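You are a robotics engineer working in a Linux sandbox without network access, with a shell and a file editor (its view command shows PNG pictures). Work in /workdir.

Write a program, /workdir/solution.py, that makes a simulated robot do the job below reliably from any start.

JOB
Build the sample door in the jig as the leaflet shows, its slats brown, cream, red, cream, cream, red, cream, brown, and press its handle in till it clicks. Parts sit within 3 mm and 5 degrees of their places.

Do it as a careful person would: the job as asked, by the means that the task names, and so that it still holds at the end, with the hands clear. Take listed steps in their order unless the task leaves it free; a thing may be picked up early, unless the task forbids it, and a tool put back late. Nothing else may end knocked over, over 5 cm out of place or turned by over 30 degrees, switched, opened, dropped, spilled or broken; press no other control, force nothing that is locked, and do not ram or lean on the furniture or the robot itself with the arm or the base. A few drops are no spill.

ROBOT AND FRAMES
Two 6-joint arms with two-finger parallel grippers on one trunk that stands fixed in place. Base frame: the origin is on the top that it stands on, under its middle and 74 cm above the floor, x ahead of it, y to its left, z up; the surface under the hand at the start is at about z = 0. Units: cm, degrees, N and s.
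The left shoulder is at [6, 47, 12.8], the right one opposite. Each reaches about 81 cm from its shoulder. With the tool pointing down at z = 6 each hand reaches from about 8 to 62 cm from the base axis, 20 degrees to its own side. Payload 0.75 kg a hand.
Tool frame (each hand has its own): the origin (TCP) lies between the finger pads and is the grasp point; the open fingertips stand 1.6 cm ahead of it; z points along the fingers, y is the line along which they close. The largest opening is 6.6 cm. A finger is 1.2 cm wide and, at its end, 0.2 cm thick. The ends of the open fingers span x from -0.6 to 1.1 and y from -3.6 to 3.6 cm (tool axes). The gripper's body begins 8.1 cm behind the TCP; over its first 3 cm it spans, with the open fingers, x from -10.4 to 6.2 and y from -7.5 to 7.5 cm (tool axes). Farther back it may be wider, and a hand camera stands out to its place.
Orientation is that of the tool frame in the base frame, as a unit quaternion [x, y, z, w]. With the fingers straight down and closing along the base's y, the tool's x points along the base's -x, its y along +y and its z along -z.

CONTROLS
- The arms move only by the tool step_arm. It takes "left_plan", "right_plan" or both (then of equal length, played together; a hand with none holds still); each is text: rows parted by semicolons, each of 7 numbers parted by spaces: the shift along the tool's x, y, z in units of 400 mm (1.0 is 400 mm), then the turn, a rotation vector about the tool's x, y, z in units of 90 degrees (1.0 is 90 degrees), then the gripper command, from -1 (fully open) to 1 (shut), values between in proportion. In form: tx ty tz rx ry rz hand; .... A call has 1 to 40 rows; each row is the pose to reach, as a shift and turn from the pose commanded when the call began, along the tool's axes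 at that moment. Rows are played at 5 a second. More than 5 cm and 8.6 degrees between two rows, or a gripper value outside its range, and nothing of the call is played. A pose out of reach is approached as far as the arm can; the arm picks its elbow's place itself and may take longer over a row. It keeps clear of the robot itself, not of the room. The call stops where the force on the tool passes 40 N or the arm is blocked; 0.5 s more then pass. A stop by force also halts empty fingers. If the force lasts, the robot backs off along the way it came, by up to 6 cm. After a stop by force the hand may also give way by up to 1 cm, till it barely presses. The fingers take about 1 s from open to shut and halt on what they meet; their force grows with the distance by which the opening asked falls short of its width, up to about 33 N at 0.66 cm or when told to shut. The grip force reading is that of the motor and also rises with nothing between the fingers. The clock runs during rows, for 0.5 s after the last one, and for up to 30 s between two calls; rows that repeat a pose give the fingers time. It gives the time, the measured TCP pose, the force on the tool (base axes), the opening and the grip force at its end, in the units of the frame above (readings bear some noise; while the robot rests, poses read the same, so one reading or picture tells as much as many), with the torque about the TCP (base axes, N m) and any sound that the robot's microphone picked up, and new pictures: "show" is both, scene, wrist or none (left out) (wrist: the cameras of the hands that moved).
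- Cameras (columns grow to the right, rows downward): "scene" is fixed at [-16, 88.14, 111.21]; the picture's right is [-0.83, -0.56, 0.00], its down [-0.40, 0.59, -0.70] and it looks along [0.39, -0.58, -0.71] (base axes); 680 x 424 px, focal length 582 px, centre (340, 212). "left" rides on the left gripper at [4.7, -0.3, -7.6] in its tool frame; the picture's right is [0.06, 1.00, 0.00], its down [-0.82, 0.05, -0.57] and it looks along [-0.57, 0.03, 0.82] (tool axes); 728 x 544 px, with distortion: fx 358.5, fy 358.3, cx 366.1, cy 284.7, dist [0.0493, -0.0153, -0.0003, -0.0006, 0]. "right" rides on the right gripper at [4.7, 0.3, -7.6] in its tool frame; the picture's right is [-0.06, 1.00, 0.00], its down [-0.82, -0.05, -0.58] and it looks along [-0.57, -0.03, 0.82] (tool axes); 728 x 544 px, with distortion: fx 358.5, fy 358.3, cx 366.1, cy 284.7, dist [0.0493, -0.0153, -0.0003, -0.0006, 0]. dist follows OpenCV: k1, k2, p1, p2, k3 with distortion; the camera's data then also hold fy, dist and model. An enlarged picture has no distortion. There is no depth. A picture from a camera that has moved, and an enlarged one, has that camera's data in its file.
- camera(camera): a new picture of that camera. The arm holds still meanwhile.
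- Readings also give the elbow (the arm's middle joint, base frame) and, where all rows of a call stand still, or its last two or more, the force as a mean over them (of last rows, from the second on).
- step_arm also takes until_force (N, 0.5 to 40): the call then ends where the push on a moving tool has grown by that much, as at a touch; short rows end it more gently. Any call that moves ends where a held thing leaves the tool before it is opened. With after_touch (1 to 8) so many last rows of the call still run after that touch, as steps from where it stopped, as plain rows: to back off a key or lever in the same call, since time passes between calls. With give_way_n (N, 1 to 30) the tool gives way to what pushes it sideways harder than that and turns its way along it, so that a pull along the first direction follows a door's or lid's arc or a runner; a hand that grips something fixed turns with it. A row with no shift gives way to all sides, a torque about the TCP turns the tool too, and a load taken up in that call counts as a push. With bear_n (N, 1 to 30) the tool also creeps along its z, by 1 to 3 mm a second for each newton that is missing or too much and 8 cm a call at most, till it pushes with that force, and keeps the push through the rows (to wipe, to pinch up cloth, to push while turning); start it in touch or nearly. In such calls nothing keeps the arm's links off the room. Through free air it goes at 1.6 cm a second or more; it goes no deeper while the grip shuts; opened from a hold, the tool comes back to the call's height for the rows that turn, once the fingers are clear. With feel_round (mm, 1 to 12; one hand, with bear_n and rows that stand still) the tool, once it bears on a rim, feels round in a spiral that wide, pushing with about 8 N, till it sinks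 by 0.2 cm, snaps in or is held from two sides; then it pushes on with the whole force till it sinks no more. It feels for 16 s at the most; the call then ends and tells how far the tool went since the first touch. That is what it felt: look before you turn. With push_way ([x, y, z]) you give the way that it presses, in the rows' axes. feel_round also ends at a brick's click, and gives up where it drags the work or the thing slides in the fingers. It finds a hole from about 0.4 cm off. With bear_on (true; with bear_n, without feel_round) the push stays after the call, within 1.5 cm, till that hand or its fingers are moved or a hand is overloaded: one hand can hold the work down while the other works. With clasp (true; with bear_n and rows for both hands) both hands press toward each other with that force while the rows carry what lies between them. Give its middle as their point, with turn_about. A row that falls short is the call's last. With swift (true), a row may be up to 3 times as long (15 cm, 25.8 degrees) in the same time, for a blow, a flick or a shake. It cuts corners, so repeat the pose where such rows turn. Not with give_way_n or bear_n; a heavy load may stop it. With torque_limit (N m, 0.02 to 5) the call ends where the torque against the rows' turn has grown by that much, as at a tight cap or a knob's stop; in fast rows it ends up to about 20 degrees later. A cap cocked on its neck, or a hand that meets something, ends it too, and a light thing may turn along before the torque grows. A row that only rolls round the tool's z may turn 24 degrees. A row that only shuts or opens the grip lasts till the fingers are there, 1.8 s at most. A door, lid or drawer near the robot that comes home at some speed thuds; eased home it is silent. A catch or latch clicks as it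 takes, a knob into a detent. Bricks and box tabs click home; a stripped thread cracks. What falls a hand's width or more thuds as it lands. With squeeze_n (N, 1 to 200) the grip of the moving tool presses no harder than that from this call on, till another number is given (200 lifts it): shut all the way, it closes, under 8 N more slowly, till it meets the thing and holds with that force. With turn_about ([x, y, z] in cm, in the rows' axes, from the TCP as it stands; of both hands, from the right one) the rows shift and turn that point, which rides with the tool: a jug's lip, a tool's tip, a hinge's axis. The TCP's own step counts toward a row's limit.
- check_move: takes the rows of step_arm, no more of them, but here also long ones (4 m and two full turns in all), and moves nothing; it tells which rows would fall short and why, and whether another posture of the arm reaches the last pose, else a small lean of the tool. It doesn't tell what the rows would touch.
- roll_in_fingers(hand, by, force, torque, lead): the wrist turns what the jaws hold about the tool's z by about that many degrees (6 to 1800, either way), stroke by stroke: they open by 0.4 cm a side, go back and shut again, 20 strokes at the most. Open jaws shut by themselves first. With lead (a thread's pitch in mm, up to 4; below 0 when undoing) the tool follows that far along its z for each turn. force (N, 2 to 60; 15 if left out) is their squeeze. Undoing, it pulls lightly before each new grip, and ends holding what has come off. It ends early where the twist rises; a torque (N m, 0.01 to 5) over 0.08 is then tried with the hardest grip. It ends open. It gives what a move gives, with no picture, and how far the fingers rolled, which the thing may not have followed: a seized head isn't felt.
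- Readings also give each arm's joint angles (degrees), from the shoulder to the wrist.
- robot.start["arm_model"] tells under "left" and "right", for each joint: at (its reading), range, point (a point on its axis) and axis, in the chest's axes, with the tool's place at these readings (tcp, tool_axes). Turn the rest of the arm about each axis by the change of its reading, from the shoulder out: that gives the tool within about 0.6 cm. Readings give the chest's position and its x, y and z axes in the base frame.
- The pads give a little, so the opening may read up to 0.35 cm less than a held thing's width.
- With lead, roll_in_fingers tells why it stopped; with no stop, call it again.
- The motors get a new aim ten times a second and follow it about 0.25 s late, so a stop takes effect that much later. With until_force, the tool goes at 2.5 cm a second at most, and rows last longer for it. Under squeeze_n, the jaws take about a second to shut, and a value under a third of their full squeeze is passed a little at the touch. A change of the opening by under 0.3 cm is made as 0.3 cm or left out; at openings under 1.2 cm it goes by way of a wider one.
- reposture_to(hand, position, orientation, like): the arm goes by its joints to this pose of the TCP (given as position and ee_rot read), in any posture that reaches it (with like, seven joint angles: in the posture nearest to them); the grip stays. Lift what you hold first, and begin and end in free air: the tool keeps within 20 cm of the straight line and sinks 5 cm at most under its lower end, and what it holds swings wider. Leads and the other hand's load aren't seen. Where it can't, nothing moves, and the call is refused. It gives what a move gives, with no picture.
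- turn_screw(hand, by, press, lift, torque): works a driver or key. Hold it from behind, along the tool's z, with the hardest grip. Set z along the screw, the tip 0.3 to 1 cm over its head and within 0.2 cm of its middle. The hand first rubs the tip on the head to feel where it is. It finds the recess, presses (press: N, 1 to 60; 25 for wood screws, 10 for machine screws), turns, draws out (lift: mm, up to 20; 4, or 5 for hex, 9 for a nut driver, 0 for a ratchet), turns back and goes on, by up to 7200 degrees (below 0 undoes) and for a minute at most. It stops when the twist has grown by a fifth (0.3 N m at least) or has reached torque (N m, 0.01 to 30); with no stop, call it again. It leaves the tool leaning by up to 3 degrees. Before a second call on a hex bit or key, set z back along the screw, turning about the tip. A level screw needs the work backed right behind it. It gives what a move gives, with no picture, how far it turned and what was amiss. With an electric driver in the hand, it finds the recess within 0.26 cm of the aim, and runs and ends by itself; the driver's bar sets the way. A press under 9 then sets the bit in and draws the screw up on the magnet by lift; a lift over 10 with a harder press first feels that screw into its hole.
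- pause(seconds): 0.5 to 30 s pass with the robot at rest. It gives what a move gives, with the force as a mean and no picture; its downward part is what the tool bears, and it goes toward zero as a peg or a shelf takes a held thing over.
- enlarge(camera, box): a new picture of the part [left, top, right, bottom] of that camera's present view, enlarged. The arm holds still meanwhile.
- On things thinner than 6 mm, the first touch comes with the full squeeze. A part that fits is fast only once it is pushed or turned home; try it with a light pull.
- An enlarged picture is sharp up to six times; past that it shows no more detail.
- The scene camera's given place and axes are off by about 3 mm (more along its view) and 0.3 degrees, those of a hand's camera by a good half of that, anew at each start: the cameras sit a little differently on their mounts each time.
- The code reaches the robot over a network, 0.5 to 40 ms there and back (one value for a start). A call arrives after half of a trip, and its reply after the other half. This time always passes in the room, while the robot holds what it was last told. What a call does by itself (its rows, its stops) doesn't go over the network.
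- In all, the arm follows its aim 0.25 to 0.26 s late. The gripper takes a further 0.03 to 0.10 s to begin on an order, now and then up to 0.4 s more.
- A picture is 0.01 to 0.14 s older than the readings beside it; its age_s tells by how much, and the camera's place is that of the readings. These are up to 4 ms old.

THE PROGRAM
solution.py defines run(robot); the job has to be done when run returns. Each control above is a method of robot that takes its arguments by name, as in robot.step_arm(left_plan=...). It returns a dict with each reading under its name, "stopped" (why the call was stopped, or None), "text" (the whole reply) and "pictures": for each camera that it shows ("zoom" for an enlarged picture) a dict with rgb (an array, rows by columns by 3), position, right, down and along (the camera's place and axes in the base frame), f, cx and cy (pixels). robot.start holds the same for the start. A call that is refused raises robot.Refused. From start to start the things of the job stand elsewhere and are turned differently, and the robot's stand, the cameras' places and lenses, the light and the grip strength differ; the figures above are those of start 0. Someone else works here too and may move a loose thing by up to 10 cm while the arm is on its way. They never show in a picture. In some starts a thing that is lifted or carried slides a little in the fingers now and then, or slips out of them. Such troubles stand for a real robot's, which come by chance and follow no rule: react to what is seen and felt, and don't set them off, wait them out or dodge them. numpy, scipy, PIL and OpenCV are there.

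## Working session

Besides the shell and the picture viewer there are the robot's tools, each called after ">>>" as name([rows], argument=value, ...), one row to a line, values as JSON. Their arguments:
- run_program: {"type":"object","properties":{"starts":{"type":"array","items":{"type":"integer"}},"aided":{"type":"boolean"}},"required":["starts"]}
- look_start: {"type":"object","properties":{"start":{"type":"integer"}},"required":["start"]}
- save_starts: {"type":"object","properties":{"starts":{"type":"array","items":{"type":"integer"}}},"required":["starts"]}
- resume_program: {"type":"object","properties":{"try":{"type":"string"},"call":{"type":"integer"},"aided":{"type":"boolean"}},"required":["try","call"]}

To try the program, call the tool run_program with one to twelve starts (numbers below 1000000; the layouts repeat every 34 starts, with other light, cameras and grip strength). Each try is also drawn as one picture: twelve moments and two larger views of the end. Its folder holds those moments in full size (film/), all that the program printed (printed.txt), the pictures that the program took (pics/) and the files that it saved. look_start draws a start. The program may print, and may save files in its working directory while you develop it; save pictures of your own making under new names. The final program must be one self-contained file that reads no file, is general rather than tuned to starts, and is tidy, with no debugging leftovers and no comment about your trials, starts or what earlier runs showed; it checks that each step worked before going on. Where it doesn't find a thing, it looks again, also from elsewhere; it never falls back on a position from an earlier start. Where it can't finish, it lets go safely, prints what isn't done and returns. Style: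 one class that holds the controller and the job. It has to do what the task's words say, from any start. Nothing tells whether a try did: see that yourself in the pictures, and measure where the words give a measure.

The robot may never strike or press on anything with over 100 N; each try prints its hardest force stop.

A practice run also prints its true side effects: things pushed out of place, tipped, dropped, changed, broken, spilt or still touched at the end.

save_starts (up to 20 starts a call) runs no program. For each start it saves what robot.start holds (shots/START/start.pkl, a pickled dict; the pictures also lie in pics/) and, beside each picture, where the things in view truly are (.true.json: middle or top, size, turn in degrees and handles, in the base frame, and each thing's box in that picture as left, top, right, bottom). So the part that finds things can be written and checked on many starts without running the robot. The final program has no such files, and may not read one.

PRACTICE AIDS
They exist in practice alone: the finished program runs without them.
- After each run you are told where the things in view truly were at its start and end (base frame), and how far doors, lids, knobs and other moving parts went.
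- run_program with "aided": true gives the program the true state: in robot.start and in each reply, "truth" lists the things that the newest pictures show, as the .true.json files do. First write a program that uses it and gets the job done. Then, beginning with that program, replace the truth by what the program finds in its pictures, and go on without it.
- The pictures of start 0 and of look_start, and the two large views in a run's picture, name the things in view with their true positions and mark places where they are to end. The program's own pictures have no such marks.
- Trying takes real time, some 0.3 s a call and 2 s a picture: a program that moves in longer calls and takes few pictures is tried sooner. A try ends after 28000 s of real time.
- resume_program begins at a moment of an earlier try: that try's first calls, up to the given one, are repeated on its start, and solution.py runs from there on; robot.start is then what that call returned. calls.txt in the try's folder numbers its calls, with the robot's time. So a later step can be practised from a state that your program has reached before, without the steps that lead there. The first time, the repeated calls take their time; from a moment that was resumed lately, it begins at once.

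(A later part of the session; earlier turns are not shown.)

```bash
cd /workdir && cp dev/solution_056.py solution.py; R=$(ls -d runs/*_start154 | tail -1); echo $R; grep -E "ROUND|^K|PRINT|Error|STOP" $R/dev.txt | sed 's/  */ /g'
```

```text
runs/065_start154
ROUND 0
K hover want [ 7.68 -0.19 0.56 -8.31 -0.18 1.25] seen [ 7.65 -0.09 0.57 -8.34 -0.07 1.19] F [-0.5, -1.0, 0.9] trim [ 0.1 0.1 0.45 1.05 0.16 -0.79] way [ 1. 1. 1. 1. 1. -1.]
K 1 want [ 7.7 -0.25 -0.11 -8.28 -0.25 0.59] arm [ 7.74 -0.26 -0.09 -8.25 -0.19 0.62] seen [ 7.58 -0.16 -0.08 -8.4 -0.1 0.68] faces [ 7.5 -7.5] F [-0.2, -0.5, 1.6]
K 2 want [ 7.7 0.45 -0.41 -8.28 0.45 0.35] arm [ 7.83 0.2 -0.69 -8.16 0.23 0.05] seen [ 7.7 0.01 -0.64 -8.28 0.32 0.09] faces [ 7.53 -7.53] F [2.4, -4.8, -1.1]
K 3 want [ 8.2 0. -0.46 -7.78 0. 0.35] arm [ 7.97 0.05 -0.81 -8.01 0.16 0.07] seen [ 7.77 -0.03 -0.8 -8.2 0.32 0.06] faces [ 7.48 -7.48] F [0.5, -4.5, 0.1]
K 4 want [ 8.2 -0.25 -0.46 -7.78 -0.25 0.3 ] arm [ 8.05 -0.23 -0.78 -7.93 -0.12 0.04] seen [ 7.92 -0.05 -0.76 -8.06 -0.01 0.06] faces [ 7.52 -7.52] F [-1.6, 2.4, -0.8]
K 5 want [ 8.2 -0.25 -0.46 -7.8 -0.25 -0.11] arm [ 8.18 -0.31 -0.78 -7.82 -0.32 -0.46] seen [ 8.04 -0.05 -0.77 -7.96 -0.07 -0.46] faces [ 7.55 -7.55] F [0.3, -1.2, 0.0]
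K 6 want [ 8.2 0.45 -0.56 -7.8 0.45 -0.47] arm [ 8.24 0.09 -1.09 -7.76 0.12 -1.12] seen [ 8.05 -0.05 -1.09 -7.95 -0.06 -1.12] faces [ 7.57 -7.57] F [2.5, -5.3, -0.9]
K 7 want [ 8. 0. -1.2 -8. 0. -1.2] arm [ 8.02 -0.08 -1.88 -7.98 -0.09 -2.09] seen [ 7.92 -0.04 -1.93 -8.08 -0.03 -2.02] faces [ 7.5 -7.5] F [-0.1, -1.0, -2.5]
ROUND 1
K hover want [ 7.7 -0.14 0.56 -8.28 -0.25 1.26] seen [ 7.61 0.09 0.69 -8.38 -0.07 1.24] F [-0.7, 1.5, -1.7] trim [ 0.04 0.13 -0.14 -0.07 -0.04 0.32] way [ 1. -1. -1. -1. -1. 1.]
K 1 want [ 7.7 -0.25 -0.11 -8.28 -0.25 0.59] arm [ 7.64 -0.21 -0.03 -8.34 -0.17 0.69] seen [ 7.48 -0.13 0.06 -8.51 -0.14 0.85] faces [ 7.55 -7.55] F [0.1, -0.5, 0.5]
K 2 want [ 7.7 0.45 -0.41 -8.28 0.45 0.35] arm [ 7.73 0.27 -0.68 -8.25 0.25 -0.02] seen [ 7.54 0.03 -0.57 -8.44 0.35 0.09] faces [ 7.5 -7.5] F [2.5, -4.8, -0.6]
K 3 want [ 8.2 0. -0.46 -7.78 0. 0.35] arm [ 7.93 0.17 -0.78 -8.05 0.24 -0.02] seen [ 7.59 -0.01 -0.69 -8.39 0.34 0.1 ] faces [ 7.46 -7.46] F [1.1, -5.3, -1.1]
K 4 want [ 8.2 -0.25 -0.46 -7.78 -0.25 0.3 ] arm [ 8.14 -0.21 -0.46 -7.85 -0.26 0.22] seen [ 7.91 -0.05 -0.35 -8.07 -0.17 0.36] faces [ 7.55 -7.55] F [-0.9, 2.8, -0.5]
K 5 want [ 8.2 -0.25 -0.46 -7.8 -0.25 -0.11] arm [ 8.08 -0.23 -0.6 -7.92 -0.24 -0.28] seen [ 7.92 -0.06 -0.53 -8.07 -0.16 -0.17] faces [ 7.54 -7.54] F [1.2, -1.6, 0.7]
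K 6 want [ 8.2 0.45 -0.56 -7.8 0.45 -0.47] arm [ 8.15 0.19 -1.2 -7.84 0.15 -1.39] seen [ 8. -0.06 -1.1 -8. -0.07 -1.33] faces [ 7.54 -7.54] F [2.1, -3.0, -2.9]
K 7 want [ 8. 0. -1.2 -8. 0. -1.2] arm [ 7.88 -0.05 -1.84 -8.12 -0.06 -2.08] seen [ 7.82 -0.16 -1.82 -8.18 -0.12 -1.93] faces [ 7.59 -7.59] F [-0.6, -0.5, -2.1]
ROUND 2
K hover want [ 7.74 -0.1 0.55 -8.25 -0.23 1.25] seen [ 7.6 0.07 0.63 -8.39 -0.08 1.21] F [0.3, -0.6, -2.7] trim [ 0.12 -0.48 -0.07 0.33 0.16 0.01] way [ 1. -1. -1. -1. -1. 1.]
K 1 want [ 7.7 -0.25 -0.11 -8.28 -0.25 0.59] arm [ 7.84 -0.28 0.36 -8.14 -0.32 1.22] seen [ 7.71 -0.35 0.42 -8.26 -0.26 1.3 ] faces [ 7.57 -7.57] F [1.3, -1.2, 0.1]
K 2 want [ 7.7 0.45 -0.41 -8.28 0.45 0.35] arm [ 7.8 0.38 -0.04 -8.19 0.33 0.69] seen [ 7.61 0.41 0.08 -8.37 0.41 0.88] faces [ 7.58 -7.58] F [2.0, -4.2, -0.9]
K 3 want [ 8.2 0. -0.46 -7.78 0. 0.35] arm [ 8.15 0.1 -0.23 -7.83 0.08 0.54] seen [ 8.02 0.09 -0.12 -7.96 0.1 0.67] faces [ 7.58 -7.58] F [0.4, -4.7, -1.8]
K 4 want [ 8.2 -0.25 -0.46 -7.78 -0.25 0.3 ] arm [ 8.28 -0.36 0.03 -7.7 -0.4 0.87] seen [ 8.1 -0.4 0.2 -7.88 -0.35 1.07] faces [ 7.59 -7.59] F [-0.6, 3.4, -1.1]
K 5 want [ 8.2 -0.25 -0.46 -7.8 -0.25 -0.11] arm [ 8.22 -0.39 -0.03 -7.77 -0.41 0.51] seen [ 8.1 -0.45 0.14 -7.89 -0.36 0.68] faces [ 7.58 -7.58] F [0.6, -2.1, -0.3]
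K 6 want [ 8.2 0.45 -0.56 -7.8 0.45 -0.47] arm [ 8.24 0.25 -0.38 -7.76 0.27 -0.29] seen [ 7.99 0.04 -0.22 -8.01 0.07 -0.11] faces [ 7.55 -7.55] F [2.3, -5.1, -0.7]
K 7 want [ 8. 0. -1.2 -8. -0. -1.2] arm [ 8.01 -0.02 -1.01 -7.98 -0.13 -1.02] seen [ 7.83 -0.1 -0.92 -8.16 -0.1 -0.8 ] faces [ 7.56 -7.56] F [0.2, -0.8, -1.5]
ROUND 3
K hover want [ 7.72 -0.14 0.54 -8.26 -0.26 1.24] seen [ 7.59 0.05 0.6 -8.39 -0.09 1.28] F [0.3, -0.6, 0.6] trim [ 0.01 0.2 0.35 0.82 0.08 -0.62] way [-1. 1. 1. 1. 1. -1.]
K 1 want [ 7.7 -0.25 -0.11 -8.28 -0.25 0.59] arm [ 7.66 -0.18 -0.31 -8.32 -0.2 0.37] seen [ 7.52 -0.08 -0.19 -8.47 -0.17 0.52] faces [ 7.52 -7.52] F [-0.5, 0.1, -0.3]
K 2 want [ 7.7 0.45 -0.41 -8.28 0.45 0.35] arm [ 7.75 0.25 -0.84 -8.23 0.28 -0.01] seen [ 7.51 -0. -0.71 -8.46 0.11 0.12] faces [ 7.49 -7.49] F [2.4, -4.7, 1.2]
K 3 want [ 8.2 0. -0.46 -7.78 0. 0.35] arm [ 7.88 0.05 -0.87 -8.1 0.17 -0. ] seen [ 7.54 -0.04 -0.77 -8.43 0.09 0.14] faces [ 7.47 -7.47] F [1.1, -5.8, 0.8]
K 4 want [ 8.2 -0.25 -0.46 -7.78 -0.25 0.3 ] arm [ 7.9 -0.17 -0.86 -8.07 0.01 0. ] seen [ 7.57 -0.06 -0.77 -8.41 0.11 0.12] faces [ 7.45 -7.45] F [-0.6, 1.3, 0.0]
K 5 want [ 8.2 -0.25 -0.46 -7.8 -0.25 -0.11] arm [ 7.94 -0.17 -0.88 -8.04 -0.04 -0.01] seen [ 7.59 -0.05 -0.81 -8.39 0.12 0.11] faces [ 7.44 -7.44] F [0.3, -0.7, 3.4]
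K 6 want [ 8.2 0.45 -0.56 -7.8 0.45 -0.47] arm [ 8.17 0.29 -0.63 -7.82 0.33 -0.07] seen [ 7.82 0.04 -0.51 -8.17 0.17 0.07] faces [ 7.58 -7.58] F [3.8, -4.6, 2.4]
K 7 want [ 8. -0. -1.2 -8. 0. -1.2] arm [ 8. 0. -0.77 -7.99 0.03 -0.16] seen [ 7.53 0. -0.67 -8.45 0.11 0.07] faces [ 7.49 -7.49] F [-0.6, 0.3, 1.8]
ROUND 4
K hover want [ 7.69 -0.19 0.55 -8.29 -0.23 1.25] seen [ 7.65 -0.05 0.46 -8.34 -0.14 1.06] F [-0.7, -0.7, -3.1] trim [-0.08 -0.59 0.26 0.53 -0.22 -0.27] way [-1. -1. -1. -1. -1. 1.]
K 1 want [ 7.7 -0.25 -0.11 -8.28 -0.25 0.59] arm [ 7.61 -0.1 -0.01 -8.38 0. 0.66] seen [ 7.38 -0.05 0.07 -8.61 0.12 0.74] faces [ 7.65 -7.65] F [0.8, -1.3, 0.1]
K 2 want [ 7.7 0.45 -0.41 -8.28 0.45 0.35] arm [ 7.65 0.28 -0.26 -8.33 0.39 0.49] seen [ 7.44 0.07 -0.18 -8.53 0.53 0.54] faces [ 7.65 -7.65] F [3.9, -4.9, -0.5]
K 3 want [ 8.2 0. -0.46 -7.78 0. 0.35] arm [ 8.01 0.14 -0.46 -7.97 0.29 0.31] seen [ 7.8 0. -0.37 -8.18 0.42 0.37] faces [ 7.65 -7.65] F [0.9, -5.1, -1.2]
K 4 want [ 8.2 -0.25 -0.46 -7.78 -0.25 0.3 ] arm [ 8.04 -0.1 -0.36 -7.94 0.07 0.41] seen [ 7.88 -0.05 -0.27 -8.1 0.18 0.44] faces [ 7.64 -7.64] F [-1.9, 2.6, -1.4]
K 5 want [ 8.2 -0.25 -0.46 -7.8 -0.25 -0.11] arm [ 8.02 -0.2 -0.32 -7.97 0.02 0.1 ] seen [ 7.84 -0.05 -0.24 -8.15 0.11 0.14] faces [ 7.64 -7.64] F [0.6, -2.2, -0.8]
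K 6 want [ 8.2 0.45 -0.56 -7.8 0.45 -0.47] arm [ 8.24 0.16 -0.67 -7.76 0.19 -0.55] seen [ 8.01 0.02 -0.55 -7.99 -0.01 -0.51] faces [ 7.63 -7.63] F [2.5, -4.9, -0.9]
K 7 want [ 8. 0. -1.2 -8. 0. -1.2] arm [ 7.96 0.08 -1.35 -8.04 0.21 -1.35] seen [ 7.79 -0.04 -1.27 -8.21 0.03 -1.26] faces [ 7.62 -7.62] F [0.8, -0.1, -2.2]
ROUND 5
K hover want [ 7.68 -0.21 0.54 -8.3 -0.2 1.24] seen [ 7.58 -0.1 0.55 -8.4 -0.07 1.27] F [-0.1, 2.8, -0.3] trim [-0.02 0.06 0.33 0.27 -0.1 -0.21] way [ 1. 1. -1. -1. 1. -1.]
K 1 want [ 7.7 -0.25 -0.11 -8.28 -0.25 0.59] arm [ 7.69 -0.17 -0.13 -8.3 -0.06 0.5 ] seen [ 7.46 -0.1 -0.04 -8.52 0.03 0.7 ] faces [ 7.6 -7.6] F [0.4, -0.7, 0.8]
K 2 want [ 7.7 0.45 -0.41 -8.28 0.45 0.35] arm [ 7.83 0.28 -0.58 -8.16 0.28 0.1 ] seen [ 7.63 0.05 -0.48 -8.35 0.43 0.2 ] faces [ 7.59 -7.59] F [2.6, -4.0, 0.2]
K 3 want [ 8.2 0. -0.46 -7.78 0. 0.35] arm [ 7.98 0.18 -0.94 -7.99 0.27 -0.12] seen [ 7.72 -0.02 -0.79 -8.25 0.38 0.05] faces [ 7.54 -7.54] F [1.1, -5.3, -0.4]
K 4 want [ 8.2 -0.25 -0.46 -7.78 -0.25 0.3 ] arm [ 8.12 -0.17 -0.8 -7.87 -0.12 -0.07] seen [ 7.89 -0.07 -0.65 -8.1 0. 0.11] faces [ 7.59 -7.59] F [-0.9, 3.7, -0.2]
K 5 want [ 8.2 -0.25 -0.46 -7.8 -0.25 -0.11] arm [ 8.01 -0.18 -0.78 -7.99 -0.09 -0.48] seen [ 7.85 -0.05 -0.65 -8.15 -0.01 -0.36] faces [ 7.6 -7.6] F [0.2, -2.5, -0.1]
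K 6 want [ 8.2 0.45 -0.56 -7.8 0.45 -0.47] arm [ 8.17 0.16 -1.26 -7.83 0.16 -1.38] seen [ 8.03 -0.05 -1.1 -7.97 -0.07 -1.26] faces [ 7.56 -7.56] F [2.7, -5.2, -2.2]
K 7 want [ 8. -0. -1.2 -8. 0. -1.2] arm [ 7.91 0.05 -2.07 -8.09 0.09 -2.28] seen [ 7.83 -0.01 -1.97 -8.17 -0.01 -2.1 ] faces [ 7.61 -7.61] F [-0.4, 0.0, -1.8]
 raise RuntimeError('done')
RuntimeError: done
```

```bash
cd /workdir && ls && ls src dev | head -100 && diff -rq src dev/src_056; wc -l src/* solution.py; ls runs | tail -12
```

```text
dev
dump.py
pics
runs
shots
solution.py
src
start0
dev:
__pycache__
an1.pkl
an1.py
an2.py
an3.py
an4.py
an5.py
ba.py
ba3.pkl
base.py
bp.py
build.py
cal.py
cal2.pkl
cal2.py
ck.py
edit.py
fake.py
feas.py
final.py
forces.py
grip.py
harness.py
jig0.py
kin.py
lay.pkl
lay.py
lg.sh
lint.py
mont.py
ov.py
pics.py
plot.py
probe.py
rd.py
sheet.py
show.py
slot.pkl
sm.sh
sol_118.py
sol_cast.py
sol_keys.py
sol_main.py
sol_sink.py
sol_thread.py
solution_031.py
solution_051.py
solution_056.py
solution_harness.py
src_016
src_020
src_023
src_026
src_029
src_034
src_039
src_043
src_043b
src_050
src_051
src_056
t1.py
t2.py
t3.py
t4.py
t5.py
t6.py
t7.py
t8.py
t_154.py
t_cast.py
t_col.py
t_det.py
t_door.py
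t_fit.py
t_handle.py
t_handle2.py
t_plan.py
t_replay.py
t_slot.py
t_slot2.py
t_slot3.py
t_stray.py
t_support.py
vis.py

src:
a_geometry.py
b_vision.py
c_control.py
d_survey.py
e_grasp.py
f_take.py
g_seat.py
Files src/b_vision.py and dev/src_056/b_vision.py differ
Files src/c_control.py and dev/src_056/c_control.py differ
   421 src/a_geometry.py
   382 src/b_vision.py
   414 src/c_control.py
   259 src/d_survey.py
   201 src/e_grasp.py
   284 src/f_take.py
   379 src/g_seat.py
  2315 solution.py
  4655 total
061_start155
061_start156
061_start157
061_start158
061_start159
061_start160
063_start100
063_start154
063_start158
063_start160
064_start154
065_start154
```

```bash
cd /workdir && diff -ru dev/src_056 src | grep -v pycache; cat dev/final.py
```

```text
diff -ru dev/src_056/b_vision.py src/b_vision.py
--- dev/src_056/b_vision.py	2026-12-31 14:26:42.246332581 +0000
+++ src/b_vision.py	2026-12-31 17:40:44.827795316 +0000
@@ -197,12 +197,25 @@
     return (abs(points[..., :2] - (28, 0)) < (42, 62)).all(-1)
 
 
+def colours_of(view):
+    """How light, red and yellow each pixel is, as logarithms."""
+    red, green, blue = np.moveaxis(2 * np.log(view.tone + 8), -1, 0)
+    return np.dstack([green, red - green, green - blue])
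+
+
+def wood_in(view):
+    """How red and yellow the bench looks to a camera in a view down on it; the jig and the leaflet are less so."""
+    spots = np.stack(np.meshgrid(np.arange(6, 50.0), np.arange(-45, 45.0), 0), -1).reshape(-1, 3)
+    pixels = project(view, spots)
+    seen = in_picture(view, pixels) & ~hidden(screens_of(view, []), spots, view.pose[:3, 3])
+    return np.percentile(sample(colours_of(view), pixels[seen]), 70, axis=0)[1:]
+
+
 def tints_of(view, bench):
     """How much lighter, redder and yellower each pixel is than the bench around it; bench marks every fourth pixel."""
-    red, green, blue = np.moveaxis(2 * np.log(view.tone + 8), -1, 0)
-    tints = np.dstack([green, red - green, green - blue])
+    tints = colours_of(view)
     coarse, unclipped = tints[2::4, 2::4], view.tone[2::4, 2::4, 0] < 252
-    wooden = bench & unclipped & (coarse[..., 1] > 0.02) & (coarse[..., 2] > 0.03)
+    wooden = bench & unclipped & (coarse[..., 1:] > view.wood - (0.08, 0.13)).all(-1)
     base = np.zeros_like(coarse) + np.median(coarse[wooden] if wooden.any() else coarse.reshape(-1, 3), 0)
     for spread, dark, light in ((16, -0.6, 0.4), (9, -0.3, 0.2), (6, -0.17, 0.12)):
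         off = coarse - base
diff -ru dev/src_056/c_control.py src/c_control.py
--- dev/src_056/c_control.py	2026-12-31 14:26:42.246386641 +0000
+++ src/c_control.py	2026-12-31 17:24:12.490927347 +0000
@@ -33,6 +33,9 @@
             self.arms[hand] = Record(aim=tool, adrift=True, goal=self.read_joints(hand), way=np.zeros(6),
                                      trim=np.zeros(6), opening=OPEN, held=None,
                                      mount=inverse(tool) @ lens.pose, lens=lens)
+        for hand, arm in self.arms.items():
+            arm.lens.screens = self.screens(hand, arm.lens.pose)
+            arm.wood = wood_in(arm.lens)
         self.jig, self.loose, self.built, self.confirmed, self.clicked = None, [], [], 0, False
         self.fixtures, self.unseen, self.surveyed = {}, np.ones(BENCH.shape[:2]), False
         self.disturbed, self.failed_grasps = False, []
@@ -98,7 +101,7 @@
         view = view_of(picture)
         view.hand, view.read = hand, joints_for(shoulder_of(hand), view.pose @ inverse(self.arms[hand].mount))
         view.pose = self.camera_pose(hand, view.read)
-        view.screens = self.screens(hand, view.pose)
+        view.screens, view.wood = self.screens(hand, view.pose), self.arms[hand].wood
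         return view
 
     def screens(self, hand, camera):
import sys,re; sys.path.insert(0,'/workdir/dev'); import build
s=build.source()
s=s.replace('''
    def trace(self, *args):
        pass
''','')
s=''.join(l for l in s.splitlines(True) if 'self.trace(' not in l)
assert 'trace' not in s
open('/workdir/solution.py','w').write(s); compile(s,'solution.py','exec'); print(len(s.splitlines()),'lines')
```

```bash
cd /workdir && cat src/g_seat.py
```

```text
    # ------------------------------------------------------------ seating a part

    def place_for(self, step):
        kind = STEPS[step][0]
        if kind == "stile":
            return self.jig.pose @ turn("z", 180 * step) @ shift(POCKET_MIDDLE, 0, POCKET_FLOOR + 12) @ turn("y", -90)
        below = DECK + sum(2 * SHAPES[kind].half[2] for kind, _ in STEPS[2:step])
        return self.jig.pose @ shift(0, 0, below + (HANDLE_RISE if kind == "handle" else SHAPES[kind].half[2]))

    def door_axes(self, position):
        return frame(position, self.jig.pose[:3, :3].T)

    def door_play(self, scale=1.0):
        """Puts the stiles and the upper bars in their places for a fit; gives them, the jig and the play they have."""
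        parts, freedoms = self.built[:2] + self.built[2:][-2:], []
        for part in parts:
            part.pose = part.place
            if part.kind == "stile":
                about, play = (*part.place[:2, 3], POCKET_FLOOR), [0.03, 0.04, 0.05, 0.4 * scale, 0.4 * scale, 1]
            else:
                about, play = part.place[:3, 3], [0.1 * scale, 0.12 * scale, 0.03, 1, 0.1, 0.5]
            freedoms.append(freedom([part], self.door_axes(about), play))
        return [self.jig, *parts], freedoms

    def mouth(self, part, place):
        """The frame in the middle of the opening that takes a part, as it was last seen."""
        if part.kind == "stile":
            return frame((*place[:2, 3], POCKET_TOP), [-place[:3, 2], np.cross(place[:3, 2], [0, 0, 1]), [0, 0, 1]])
        if part.kind == "handle":
            middle, along = carry(self.built[-1].pose, [(0, 0, 1.5)])[0], self.built[-1].pose[:3, 0]
        else:
            ends = [carry(stile.pose, [(12 * np.sign(stile.pose[2, 0]), 0, 1.2)])[0] for stile in self.built[:2]]
            middle, along = np.mean(ends, 0), ends[0] - ends[1]
        along = unit(along * (1, 1, 0)) * np.sign(along @ self.jig.pose[:3, 0])
        return frame(middle, [along, np.cross([0, 0, 1], along), [0, 0, 1]])

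    def watch(self, part, seating, points):
        """Brings the held part over its place, and the other hand to where its camera sees these points."""
        hand, watcher = seating.hand, OTHER[seating.hand]
        side, rows = np.array([0, SIDE[watcher], 0]), [0, len(seating.joints) // 2, -1]
        toward, distance = 0.7 * side + (0, 0, 0.75), 26
        if part.kind == "stile":
            toward, distance = side + (0, 0, 0.8), 24
        elif part.kind == "handle":
            toward, distance = 0.7 * side + (-0.35, 0, 0.6), 20
        avoid = [pair for joints in seating.joints[rows] for pair in self.arm_boxes(hand, joints, seating.grasp.width)]
        swept = [(pose, part.shape.bounds) for pose in seating.route[rows]]
        self.arms[watcher].opening = OPEN
        joints = self.viewpoint(watcher, points, toward, distance, avoid=avoid, glass=swept,
                                without=self.built + [self.jig])
        if joints is None:
            raise Setback(f"there is no view of the {part.kind}'s place")
        with suppress(Setback):
            self.go(watcher, joints)
        self.go(hand, self.solve(hand, seating.route[0] @ inverse(part.grasp)))
        if abs(self.joints(watcher) - joints).max() > 4:
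            self.go(watcher, joints)

    def sight_at_door(self, hand, points, leeway):
        """Finds the held part and the door in the views of both hands, and makes sure of a rail's top once more."""
        part, view = self.arms[hand].held, self.take_picture(OTHER[hand], points)
        part.pose = seen = self.sight_held(hand, leeway, view, *self.door_play())
        if seen is None:
            raise Setback(f"the {part.kind} isn't made out over the door")
        if self.tell_rail(part, [view]):
            over = inverse(seen) @ part.pose
            part.in_hand, part.grasp = part.in_hand @ over, part.grasp @ over
            part.hold = Record(**{**vars(part.hold), "side": (part.hold.side + 2 * (over[2, 2] < 0)) % 4})
            raise Setback("a rail isn't as it seemed on the bench")
        return seen

    def carry_through(self, hand, poses, pace=0.25):
        """Takes the held part through these poses; False if the arm was stopped."""
        return self.glide(hand, np.array(poses) @ inverse(self.arms[hand].held.grasp), pace)

    def thread(self, part, seating):
        """Works the held part into its opening and sees that it is in.

        The fits are closer than the arms can aim. So the part comes in tilted, one corner first: that corner slides
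        over the rim till it drops in and is caught by the far wall, which then guides the rest.
        """
        hand, way = seating.hand, ENTRIES.get(part.kind, ENTRIES["rail"])
        mouth = self.mouth(part, seating.place)
        upright = frame((0, 0, 0), (inverse(mouth) @ seating.place)[:3, :3].round().T)
        foot = shift(0, 0, abs(upright[2, :3]) @ -part.shape.bounds[0]) @ upright
        points = carry(mouth, way.sights)
        self.watch(part, seating, points)
        window = carry(mouth, corners(way.window))

        def poses(keys):
            along, across, up, pitch, roll = np.array(keys, float).T
            return (self.mouth(part, seating.place) @ shift(along, across, up) @ shift(*way.corner, 0)
                    @ turn("y", pitch) @ turn("x", -roll) @ shift(*-np.array(way.corner), 0) @ foot)

        for attempt in range(4):
            self.sight_at_door(hand, window, 1.0)
            hover = poses([way.keys[0]])[0]
            self.carry_through(hand, [shift(0, 0, 0.8) @ hover, hover], 0.7)
            self.settle(hand, hover @ inverse(part.grasp))
            self.sight_at_door(hand, window, 0.3)
            self.carry_through(hand, poses(np.array(way.keys[1:]) * (1, 1 + 0.25 * attempt, 1, 1, 1)))
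            pose = inverse(self.mouth(part, seating.place)) @ self.sight_at_door(hand, window, 0.6)
            ends = carry(pose @ inverse(foot), [(way.corner[0], 0, 0), (-way.corner[0], 0, 0)])
            self.trace("thread", attempt, ends.ravel(), step_of(pose @ inverse(foot))[3:])
            if ends[:, 2].max() < -way.depth and abs(ends[:, 1]).max() < 0.3:
                return
            self.glide(hand, [shift(0, 0, 1.6 - way.keys[-1][2]) @ self.tool(hand)], 0.5)
        raise Setback(f"the {part.kind} doesn't go in")

    def sink_stile(self, part, seating):
        """Lets a threaded stile down into its socket, leaning so that its foot slides along the post's wall.

        A foot that has come to stand on the deck instead is raised and led down again with more lean.
        """
        hand, place = seating.hand, seating.place
        foot = self.mouth(part, place) @ shift(0, 0, POCKET_FLOOR - POCKET_TOP)
        for slant in STILE_SLANTS:
            up, lean = np.transpose([(4.2, slant), (1.2, slant), (0.6, slant / 3), (0, 0)])
            self.carry_through(hand, foot @ shift(lean / 12, 0, up) @ turn("y", -lean) @ inverse(foot) @ place, 0.4)
            if (self.tool(hand) @ part.grasp - place)[2, 3] < (DECK - POCKET_FLOOR) / 2:
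                return
        self.carry_through(hand, seating.route[:1], 0.6)
        raise Setback("the stile doesn't go down into its socket")

    def seat(self, part, seating):
        """Threads the held part in, lets it down and lets go of it.

        The lowest rail has to slide the last bit by itself and jams if it tilts, so the fingers leave it briskly and
        with hardly any play.
        """
        hand, arm = seating.hand, self.arms[seating.hand]
        self.clicked, lowest = False, len(self.built) == 2
        self.thread(part, seating)
        if part.kind == "stile":
            self.sink_stile(part, seating)
        elif part.kind != "handle":
            self.carry_through(hand, seating.route[-1:], 0.8)
        self.grip(hand, part.hold.width + (0.06 if lowest else 1.6 if part.kind == "stile" else 0.6))
        part.pose = part.place = seating.place
        part.hand, arm.held = hand, None
        self.built.append(part)
        free, away = self.retreat(part, self.tool(hand))
        self.glide(hand, [free], 3.6 if lowest else 0.9)
        arm.opening = OPEN
        self.glide(hand, [free, away])

    def sight_built(self, view, guesses):
        """Finds the newest part of the door in a view; gives how far its two ends stand over their places, or None."""
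        part, fits = self.built.pop(), []
        for guess in guesses:
            bodies, freedoms = self.door_play()
            seen = Record(shape=part.shape, pose=guess)
            play = [0.06, 0.15, 0.5, 0.5, 0.5, 1] if part.kind == "stile" else [0.05, 0.13, 0.5, 1.5, 2.5, 0.6]
            free = freedom([seen], self.door_axes(guess[:3, 3]), play)
            others = [other for other in self.things() if not among(other, bodies)]
            fit_edges([view], [seen, *bodies], others, [free, self.camera_freedom(view), *freedoms])
            ends = carry(seen.pose, part.shape.bounds * (1, 0, 0)) - carry(part.place, part.shape.bounds * (1, 0, 0))
            if seen.shown >= 10 and seen.found > 0.72 and ends[:, 2].min() > -0.4:
                fits.append(Record(merit=seen.found - 0.05 * (ends[:, 2].max() > 0.3), pose=seen.pose, camera=view.pose,
                                   heights=ends[:, 2]))
                if fits[-1].merit > 0.85:
                    break
        self.door_play()
        self.built.append(part)
        if not fits:
            return None
        best = max(fits, key=lambda fit: fit.merit)
        part.pose, view.pose = best.pose, best.camera
        return best.heights

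    def hangs(self, part):
        """The poses in which a part may have come to rest on its way down, lowest first."""
        about = self.door_axes(part.place[:3, 3])
        if part.kind in ("stile", "handle"):
            return [shift(0, 0, rise) @ part.place for rise in np.arange(0, 6 if part.kind == "stile" else 1, 0.9)]
        return [shift(0, 0, rise + abs(tilt) / 7.2) @ about @ turn("y", tilt) @ inverse(about) @ part.place
                for rise in np.arange(0, DOOR_TOP + 2.5 - about[2, 3], 1.3) for tilt in (0, 8, -8, 16, -16)]

    def press(self, part, point, travel):
        """Presses down on a point of a built part with shut fingers, till it clicks or stands firm."""
        touch = self.touching(part, point, np.outer([3.5, 1, -travel, -travel - 2.5], (0, 0, 1)))
        if touch is None:
            raise Setback(f"no hand gets at the {part.kind} to press it")
        (hand, tool, joints), force = touch, 33 if part.kind == "handle" and not self.clicked else 18
        self.arms[hand].opening = OPEN
        self.go(hand, joints[0], joints)
        view, on_part = self.take_picture(hand), inverse(part.pose) @ tool
        if self.sight_built(view, [part.pose]) is not None:
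            tool = self.camera_pose(hand, view.read) @ inverse(view.pose) @ part.pose @ on_part
        self.poise(hand, tool)
        resting, clicked, self.clicked = self.reading[hand + "_force"][2], self.clicked, False
        for down in np.arange(0, travel + 7, 0.5):
            went = self.glide(hand, [shift(0, 0, -down) @ tool], 0.25)
            push, sunk = abs(self.reading[hand + "_force"][2] - resting), tool[2, 3] - self.tool(hand)[2, 3]
            self.trace("press", down, push, sunk, self.clicked)
            if self.clicked or not went or push > force or sunk > travel + 1.2:
                break
        self.clicked |= clicked
        self.lift_off(hand, tool)

    def confirm(self):
        """Sees that the newest part sits in its place, and presses it down where it stands high or has to click."""
        part = self.built[-1]
        hand, presses, misses = part.hand, 0, 0
        heights = self.sight_built(self.take_picture(hand), [part.place])
        if heights is not None and heights.max() > 0.22 and part.kind != "handle":
            heights = None
        while presses < 5:
            if heights is not None:
                if heights.max() < (0.35 if presses else 0.22) and (self.clicked or part.kind != "handle"):
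                    part.pose, self.confirmed = part.place, len(self.built)
                    return
                top = part.pose[:3, 3] + (0, 0, abs(part.place[2, :3]) @ part.shape.half)
                if part.kind not in ("stile", "handle"):
                    top += part.pose[:3, 0] * np.clip(10 * (heights[1] - heights[0]), -4.5, 4.5)
                self.press(part, top, max(top[2] - part.place[2, 3] - abs(part.place[2, :3]) @ part.shape.half, 0))
                presses += 1
            points = carry(part.pose, corners(part.shape.bounds + [[-1], [1]]))
            view = self.look_from(hand, points, (-1, 0.5 * SIDE[hand], 0.6), 26, without=self.built + [self.jig])
            heights = view and self.sight_built(view, self.hangs(part))
            if heights is None:
                hand, misses = OTHER[hand], misses + 1
            if misses >= 4:
                self.forget(self.built.pop(), part.place[:3, 3], 14)
                raise Setback(f"the {part.kind} isn't in the door")
        raise Stuck(f"the {part.kind} doesn't go home")

    def sight_leans(self, views):
        """Fits the door and its jig in these views; gives how far each stile's top is off, in the jig's axes."""
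        bodies, freedoms = self.door_play(2.5)
        others = [other for other in self.things() if not among(other, bodies)]
        if views:
            fit_edges(views, bodies, others, [*map(self.camera_freedom, views), *freedoms])
        if not views or self.jig.shown < 40 or min(body.found for body in bodies[:3]) < 0.6:
            raise Setback("the door isn't made out in its jig")
        offs = [(stile.pose - stile.place) @ (11 * stile.place[2, 0], 0, 0, 1) for stile in self.built[:2]]
        return (np.array(offs) @ self.jig.pose)[:, :2]

    def straighten(self, number, lean):
        """Takes a leaning stile by its top and sets it upright, which takes the bars along."""
        stile, hand, opening = self.built[number], HANDS[number], 4.0
        tools = np.array([stile.place @ grasp.pose for grasp in grasps_for("stile")
                          if grasp.side == 2 and grasp.spot * stile.place[2, 0] > 7])
        joints = self.solve(hand, tools @ shift(0, 0, -np.array([7, 3, 0]))[:, None])
        gaps = self.gap_meter(hand, self.room([stile]), opening)(joints).reshape(3, -1).min(0)
        merit = np.minimum(slack(joints).min(0), 20) + 10 * tools[:, 2, 0] - 100 * (gaps < 0.5)
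        if merit.max() < 12:
            raise Setback("no hand gets at the leaning stile")
        self.go(hand, joints[0, merit.argmax()], joints[:, merit.argmax()])
        views = [self.take_picture(hand), self.take_picture(OTHER[hand])]
        self.sight_leans(views)
        tool = self.camera_pose(hand, views[0].read) @ inverse(views[0].pose) @ tools[merit.argmax()]
        self.arms[hand].opening = opening
        try:
            if not self.glide(hand, [tool @ shift(0, 0, -4), tool], 0.9) or self.settle(hand, tool) > 0.4:
                raise Setback(f"the {hand} hand doesn't get to the leaning stile")
            self.grip(hand, 0)
            across = self.sight_leans([self.take_picture(eye) for eye in HANDS])[number, 1]
            self.trace("straighten", lean, across, self.tool(hand)[:3, 3])
            self.settle(hand, shift(*self.jig.pose[:3, :2] @ (-0.9 * lean[0], -0.9 * across)) @ self.tool(hand), 0.05)
            self.trace("moved", self.tool(hand)[:3, 3])
        finally:
            self.grip(hand, opening)
            self.glide(hand, [tool @ shift(0, 0, -7)])

    def square(self):
        """Measures how upright the stiles stand, since the jig leaves them some play, and sets them right."""
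        points = carry(self.jig.pose, corners(box(12, 2, (3, DOOR_TOP))))
        for attempt in range(6):
            try:
                views = [self.look_from(hand, points, (-1, 0.7 * SIDE[hand], 0.7), 33, without=self.built + [self.jig])
                         for hand in HANDS]
                leans = self.sight_leans([view for view in views if view])
                self.trace("leans", leans.ravel())
                worst = length(leans).argmax()
                if length(leans[worst]) < 0.16 + 0.01 * attempt:
                    print(f"The tops of the stiles are within {10 * length(leans[worst]):.1f} mm of their places.")
                    return
                self.straighten(worst, leans[worst])
            except Setback as trouble:
                print(f"Squaring the door: {trouble}.")
        raise Stuck("the door isn't seen to stand upright")

    # ------------------------------------------------------------ the job

    def advance(self):
        """Does the next thing that the next part needs: picking it up, handing it over, seating it or checking it."""
        step, hand = len(self.built), self.holder()
        if self.confirmed < step:
            return self.confirm()
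        place = self.place_for(step)
        if hand is None and not self.surveyed:
            self.search_bench(lambda: not self.missing(), 14)
            self.surveyed = True
        if hand is None:
            return self.make_room() or self.take(*STEPS[step], place)
        part = self.arms[hand].held
        self.sight_held(hand, 1.0)
        if (part.kind, part.stuff) != STEPS[step] or part.setbacks >= 4:
            return self.put_down(hand)
        grasp = self.true_grasp(part)
        seatings = self.good_seatings(hand, part, place, [grasp])
        if seatings:
            return self.seat(part, seatings[0])
        plan = self.plan_handover(hand, part, grasp, place) or self.plan_relay(hand, part, grasp, place)
        return self.hand_over(hand, *plan) if plan else self.put_down(hand)

    def withdraw(self, hand):
        """Backs a hand out of a tight spot by the straight line that leaves it the most room."""
        arm, tool = self.arms[hand], self.tool(hand)
        gaps = self.gap_meter(hand, self.room() + self.other_arm(hand), held=arm.held)
        if gaps(self.joints(hand))[0] > 2:
            return
        up, back, options = np.array([0, 0, 1.0]), -tool[:3, 2], []
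        for way in [up] if arm.held else [back, unit(back + up)]:
            for far in (2, 4, 6):
                joints = self.solve(hand, shift(*np.outer(way, np.linspace(0.5, far, 8))) @ tool)
                if slack(joints).min() > 0:
                    options.append((np.minimum(gaps(joints), 2.5).sum() + (way is back), shift(*way * far) @ tool))
        if options:
            if arm.adrift:
                self.anchor(hand)
            self.glide(hand, [max(options, key=lambda option: option[0])[1]], 0.8)

    def recover(self):
        """After a setback: notes a part that has left the hand, and gets both hands into free air."""
        hand = self.holder()
        if hand:
            self.grip(hand, 0)
            part = self.arms[hand].held
            part.setbacks += 1
            if self.width(hand) < part.hold.width - 0.45:
                self.arms[hand].held = None
                self.forget(part, self.tool(hand)[:3, 3], 14)
        for hand in sorted(HANDS, key=lambda hand: self.arms[hand].held is not None):
            self.withdraw(hand)

    def attempt(self, action, *arguments):
        """Carries out an action; after a setback it says so, gets ready for the next one and gives False."""
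        try:
            action(*arguments)
        except (Setback, self.robot.Refused) as trouble:
            print(f"Setback with {self.confirmed} parts in place: {trouble}.")
            with suppress(Setback, self.robot.Refused):
                self.recover()
            return False
        return True

    def finish(self):
        """Lays down what is still held and takes both hands away from the door."""
        for hand in HANDS:
            self.attempt(self.withdraw, hand)
            for _ in range(8):
                if self.arms[hand].held:
                    self.attempt(self.put_down, hand)
            self.attempt(self.go, hand, PARKED[hand])

    def build(self):
        effort = Counter()
        try:
            self.survey()
            while (step := self.confirmed) < len(STEPS):
                if effort[step] > 60:
                    raise Stuck(f"the {STEPS[step][0]} can't be brought into its place")
                effort[step] += 1 if self.attempt(self.advance) else 3
            print("The door is built and its handle has clicked in.")
            self.square()
        except (Setback, Stuck) as trouble:
            left = ", ".join(f"{stuff} {kind}" for kind, stuff in STEPS[self.confirmed:])
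            print(f"Not done: {trouble}." + (f" Not in place: {left}." if left else ""))
        self.finish()

    def trace(self, *args):
        pass


def run(robot):
    DoorBuilder(robot).build()
```

```bash
cd /workdir && sed -n 1,140p src/a_geometry.py; cat dev/sol_thread.py | tail -70
```

```text
"""Builds the slatted sample door in its jig and presses its handle in.

Lengths are in cm and angles in degrees. A pose is a 4 x 4 matrix; most helpers also take stacks of them.
A part's own frame lies in its middle, with x along it, y through its thickness and z across its height.
"""
import itertools
from collections import Counter
from contextlib import suppress
from functools import cache
from types import SimpleNamespace as Record

import cv2
import numpy as np
from scipy.ndimage import maximum_filter
from scipy.spatial.transform import Rotation


# ---------------------------------------------------------------- geometry

def shift(x, y, z):
    T = np.tile(np.eye(4), np.broadcast(x, y, z).shape + (1, 1))
    T[..., 0, 3], T[..., 1, 3], T[..., 2, 3] = x, y, z
    return T


def turn(axis, angle):
    """A turn about the axis "x", "y" or "z"."""
    i, j = {"x": (1, 2), "y": (2, 0), "z": (0, 1)}[axis]
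    angle = np.radians(angle)
    T = np.tile(np.eye(4), angle.shape + (1, 1))
    T[..., i, i] = T[..., j, j] = np.cos(angle)
    T[..., j, i], T[..., i, j] = np.sin(angle), -np.sin(angle)
    return T


def pose_of(step):
    """The pose of six numbers: a shift and a rotation vector."""
    step = np.array(step, float)
    T = shift(step[..., 0], step[..., 1], step[..., 2])
    turns = Rotation.from_rotvec(step[..., 3:].reshape(-1, 3), degrees=True).as_matrix()
    T[..., :3, :3] = turns.reshape(T[..., :3, :3].shape)
    return T


def step_of(T):
    turns = Rotation.from_matrix(T[..., :3, :3].reshape(-1, 3, 3)).as_rotvec(degrees=True)
    return np.concatenate([T[..., :3, 3], turns.reshape(T[..., :3, 3].shape)], -1)


def frame(position, axes):
    T = shift(*position)
    T[:3, :3] = Rotation.from_matrix(np.column_stack(axes)).as_matrix()
    return T


def inverse(T):
    return np.linalg.inv(T)


def carry(T, points):
    return np.asarray(points, float) @ np.swapaxes(T[..., :3, :3], -1, -2) + T[..., None, :3, 3]


def length(vectors):
    return np.linalg.norm(vectors, axis=-1)


def among(thing, things):
    return any(thing is other for other in things)


def unit(vectors):
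    return vectors / np.maximum(length(vectors), 1e-9)[..., None]


def heading_of(vectors):
    return np.degrees(np.arctan2(vectors[..., 1], vectors[..., 0]))


def footing(pose):
    """The level frame on the bench right under a pose."""
    return shift(*pose[:2, 3], 0) @ turn("z", heading_of(pose[:3, 0]))


def apart(A, B):
    """The distance and the angle between two poses."""
    step = step_of(inverse(A) @ B)
    return length(step[..., :3]), length(step[..., 3:])


def alike(A, B, far, angle):
    """Whether two poses lie within this distance and angle of each other."""
    return np.less(apart(A, B), (far, angle)).all()


def between(A, B, shares):
    return A @ pose_of(np.multiply.outer(shares, step_of(inverse(A) @ B)))


def box(x, y, z):
    """A box as its low and high corner; a single number stands for the span from minus to plus that."""
    return np.array([sorted(s) if np.ndim(s) else (-s, s) for s in (x, y, z)], float).T


def mirrored(boxes, axis):
    boxes = np.array(boxes).reshape(-1, 2, 3)
    return np.concatenate([boxes, np.sort(boxes * (1 - 2 * np.eye(3)["xyz".index(axis)]), axis=1)])


def corners(bounds):
    return np.array(list(itertools.product(*bounds.T)))


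def spheres_in(boxes):
    """Spheres (x, y, z, radius) that roughly fill these boxes."""
    spheres = []
    for low, high in boxes:
        radius = (high - low).min() / 2
        spans = [np.linspace(a + radius, b - radius, 1 + int(np.ceil((b - a - 2.2 * radius) / max(1.5 * radius, 0.9))))
                 for a, b in zip(low, high)]
        spheres += [(*centre, 1.15 * radius) for centre in itertools.product(*spans)]
    return np.array(spheres)


def edge_sites(boxes, spacing):
    """Short pieces of the edges of a union of boxes: middle, half span, outward direction and edge number."""
    cuts = [np.unique(np.r_[boxes[:, :, k].ravel().round(4), -1e3, 1e3]) for k in range(3)]
    cells = np.stack(np.meshgrid(*[(c[1:] + c[:-1]) / 2 for c in cuts], indexing="ij"), -1)[..., None, :]
    filled = ((cells > boxes[:, 0]) & (cells < boxes[:, 1])).all(-1).any(-1)
    sites = []
    for a, b, c in ((0, 1, 2), (1, 2, 0), (2, 0, 1)):
        grid = filled.transpose(a, b, c)
        for j, k in np.ndindex(grid.shape[1] - 1, grid.shape[2] - 1):
            first = 0
            for around, run in itertools.groupby(map(tuple, grid[:, j:j + 2, k:k + 2].reshape(-1, 4))):
                last = first + len(list(run))
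                start, span, first = cuts[a][first], cuts[a][last] - cuts[a][first], last
                if sum(around) % 2 == 0 or span < 0.25:
                    continue
                count, edge = int(np.ceil(span / spacing)), len(sites)
import sys,glob; sys.path.insert(0,'/workdir/dev')
from harness import *
M=build.load()
old=''.join(open(f).read() for f in sorted(glob.glob('/workdir/dev/src_056/*.py')))
a=old.index('    def thread(self'); b=old.index('    def sink_stile'); import textwrap
exec(textwrap.dedent(old[a:b]).replace('def thread','def old_thread'),M.__dict__)
def run(robot):
    new=M.DoorBuilder.thread
    def tweak(d):
        for h,a in d.arms.items(): a.aim,a.goal,a.adrift=d.read_pose(h),d.read_joints(h),True; d.anchor(h)
    def seat(s,part,seating):
        for k in range(10):
            log('ROUND',k,'new' if k%2 else 'old')
            try:
                (new if k%2 else M.old_thread)(s,part,seating)
                s.glide(seating.hand,[M.shift(0,0,3)@s.tool(seating.hand)],0.5)
            except M.Setback as e: log('FAILED',e)
        raise RuntimeError('done')
    M.DoorBuilder.seat=seat
    main(M,robot,resume=('063_start154',405),save=False,tweak=tweak)
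```

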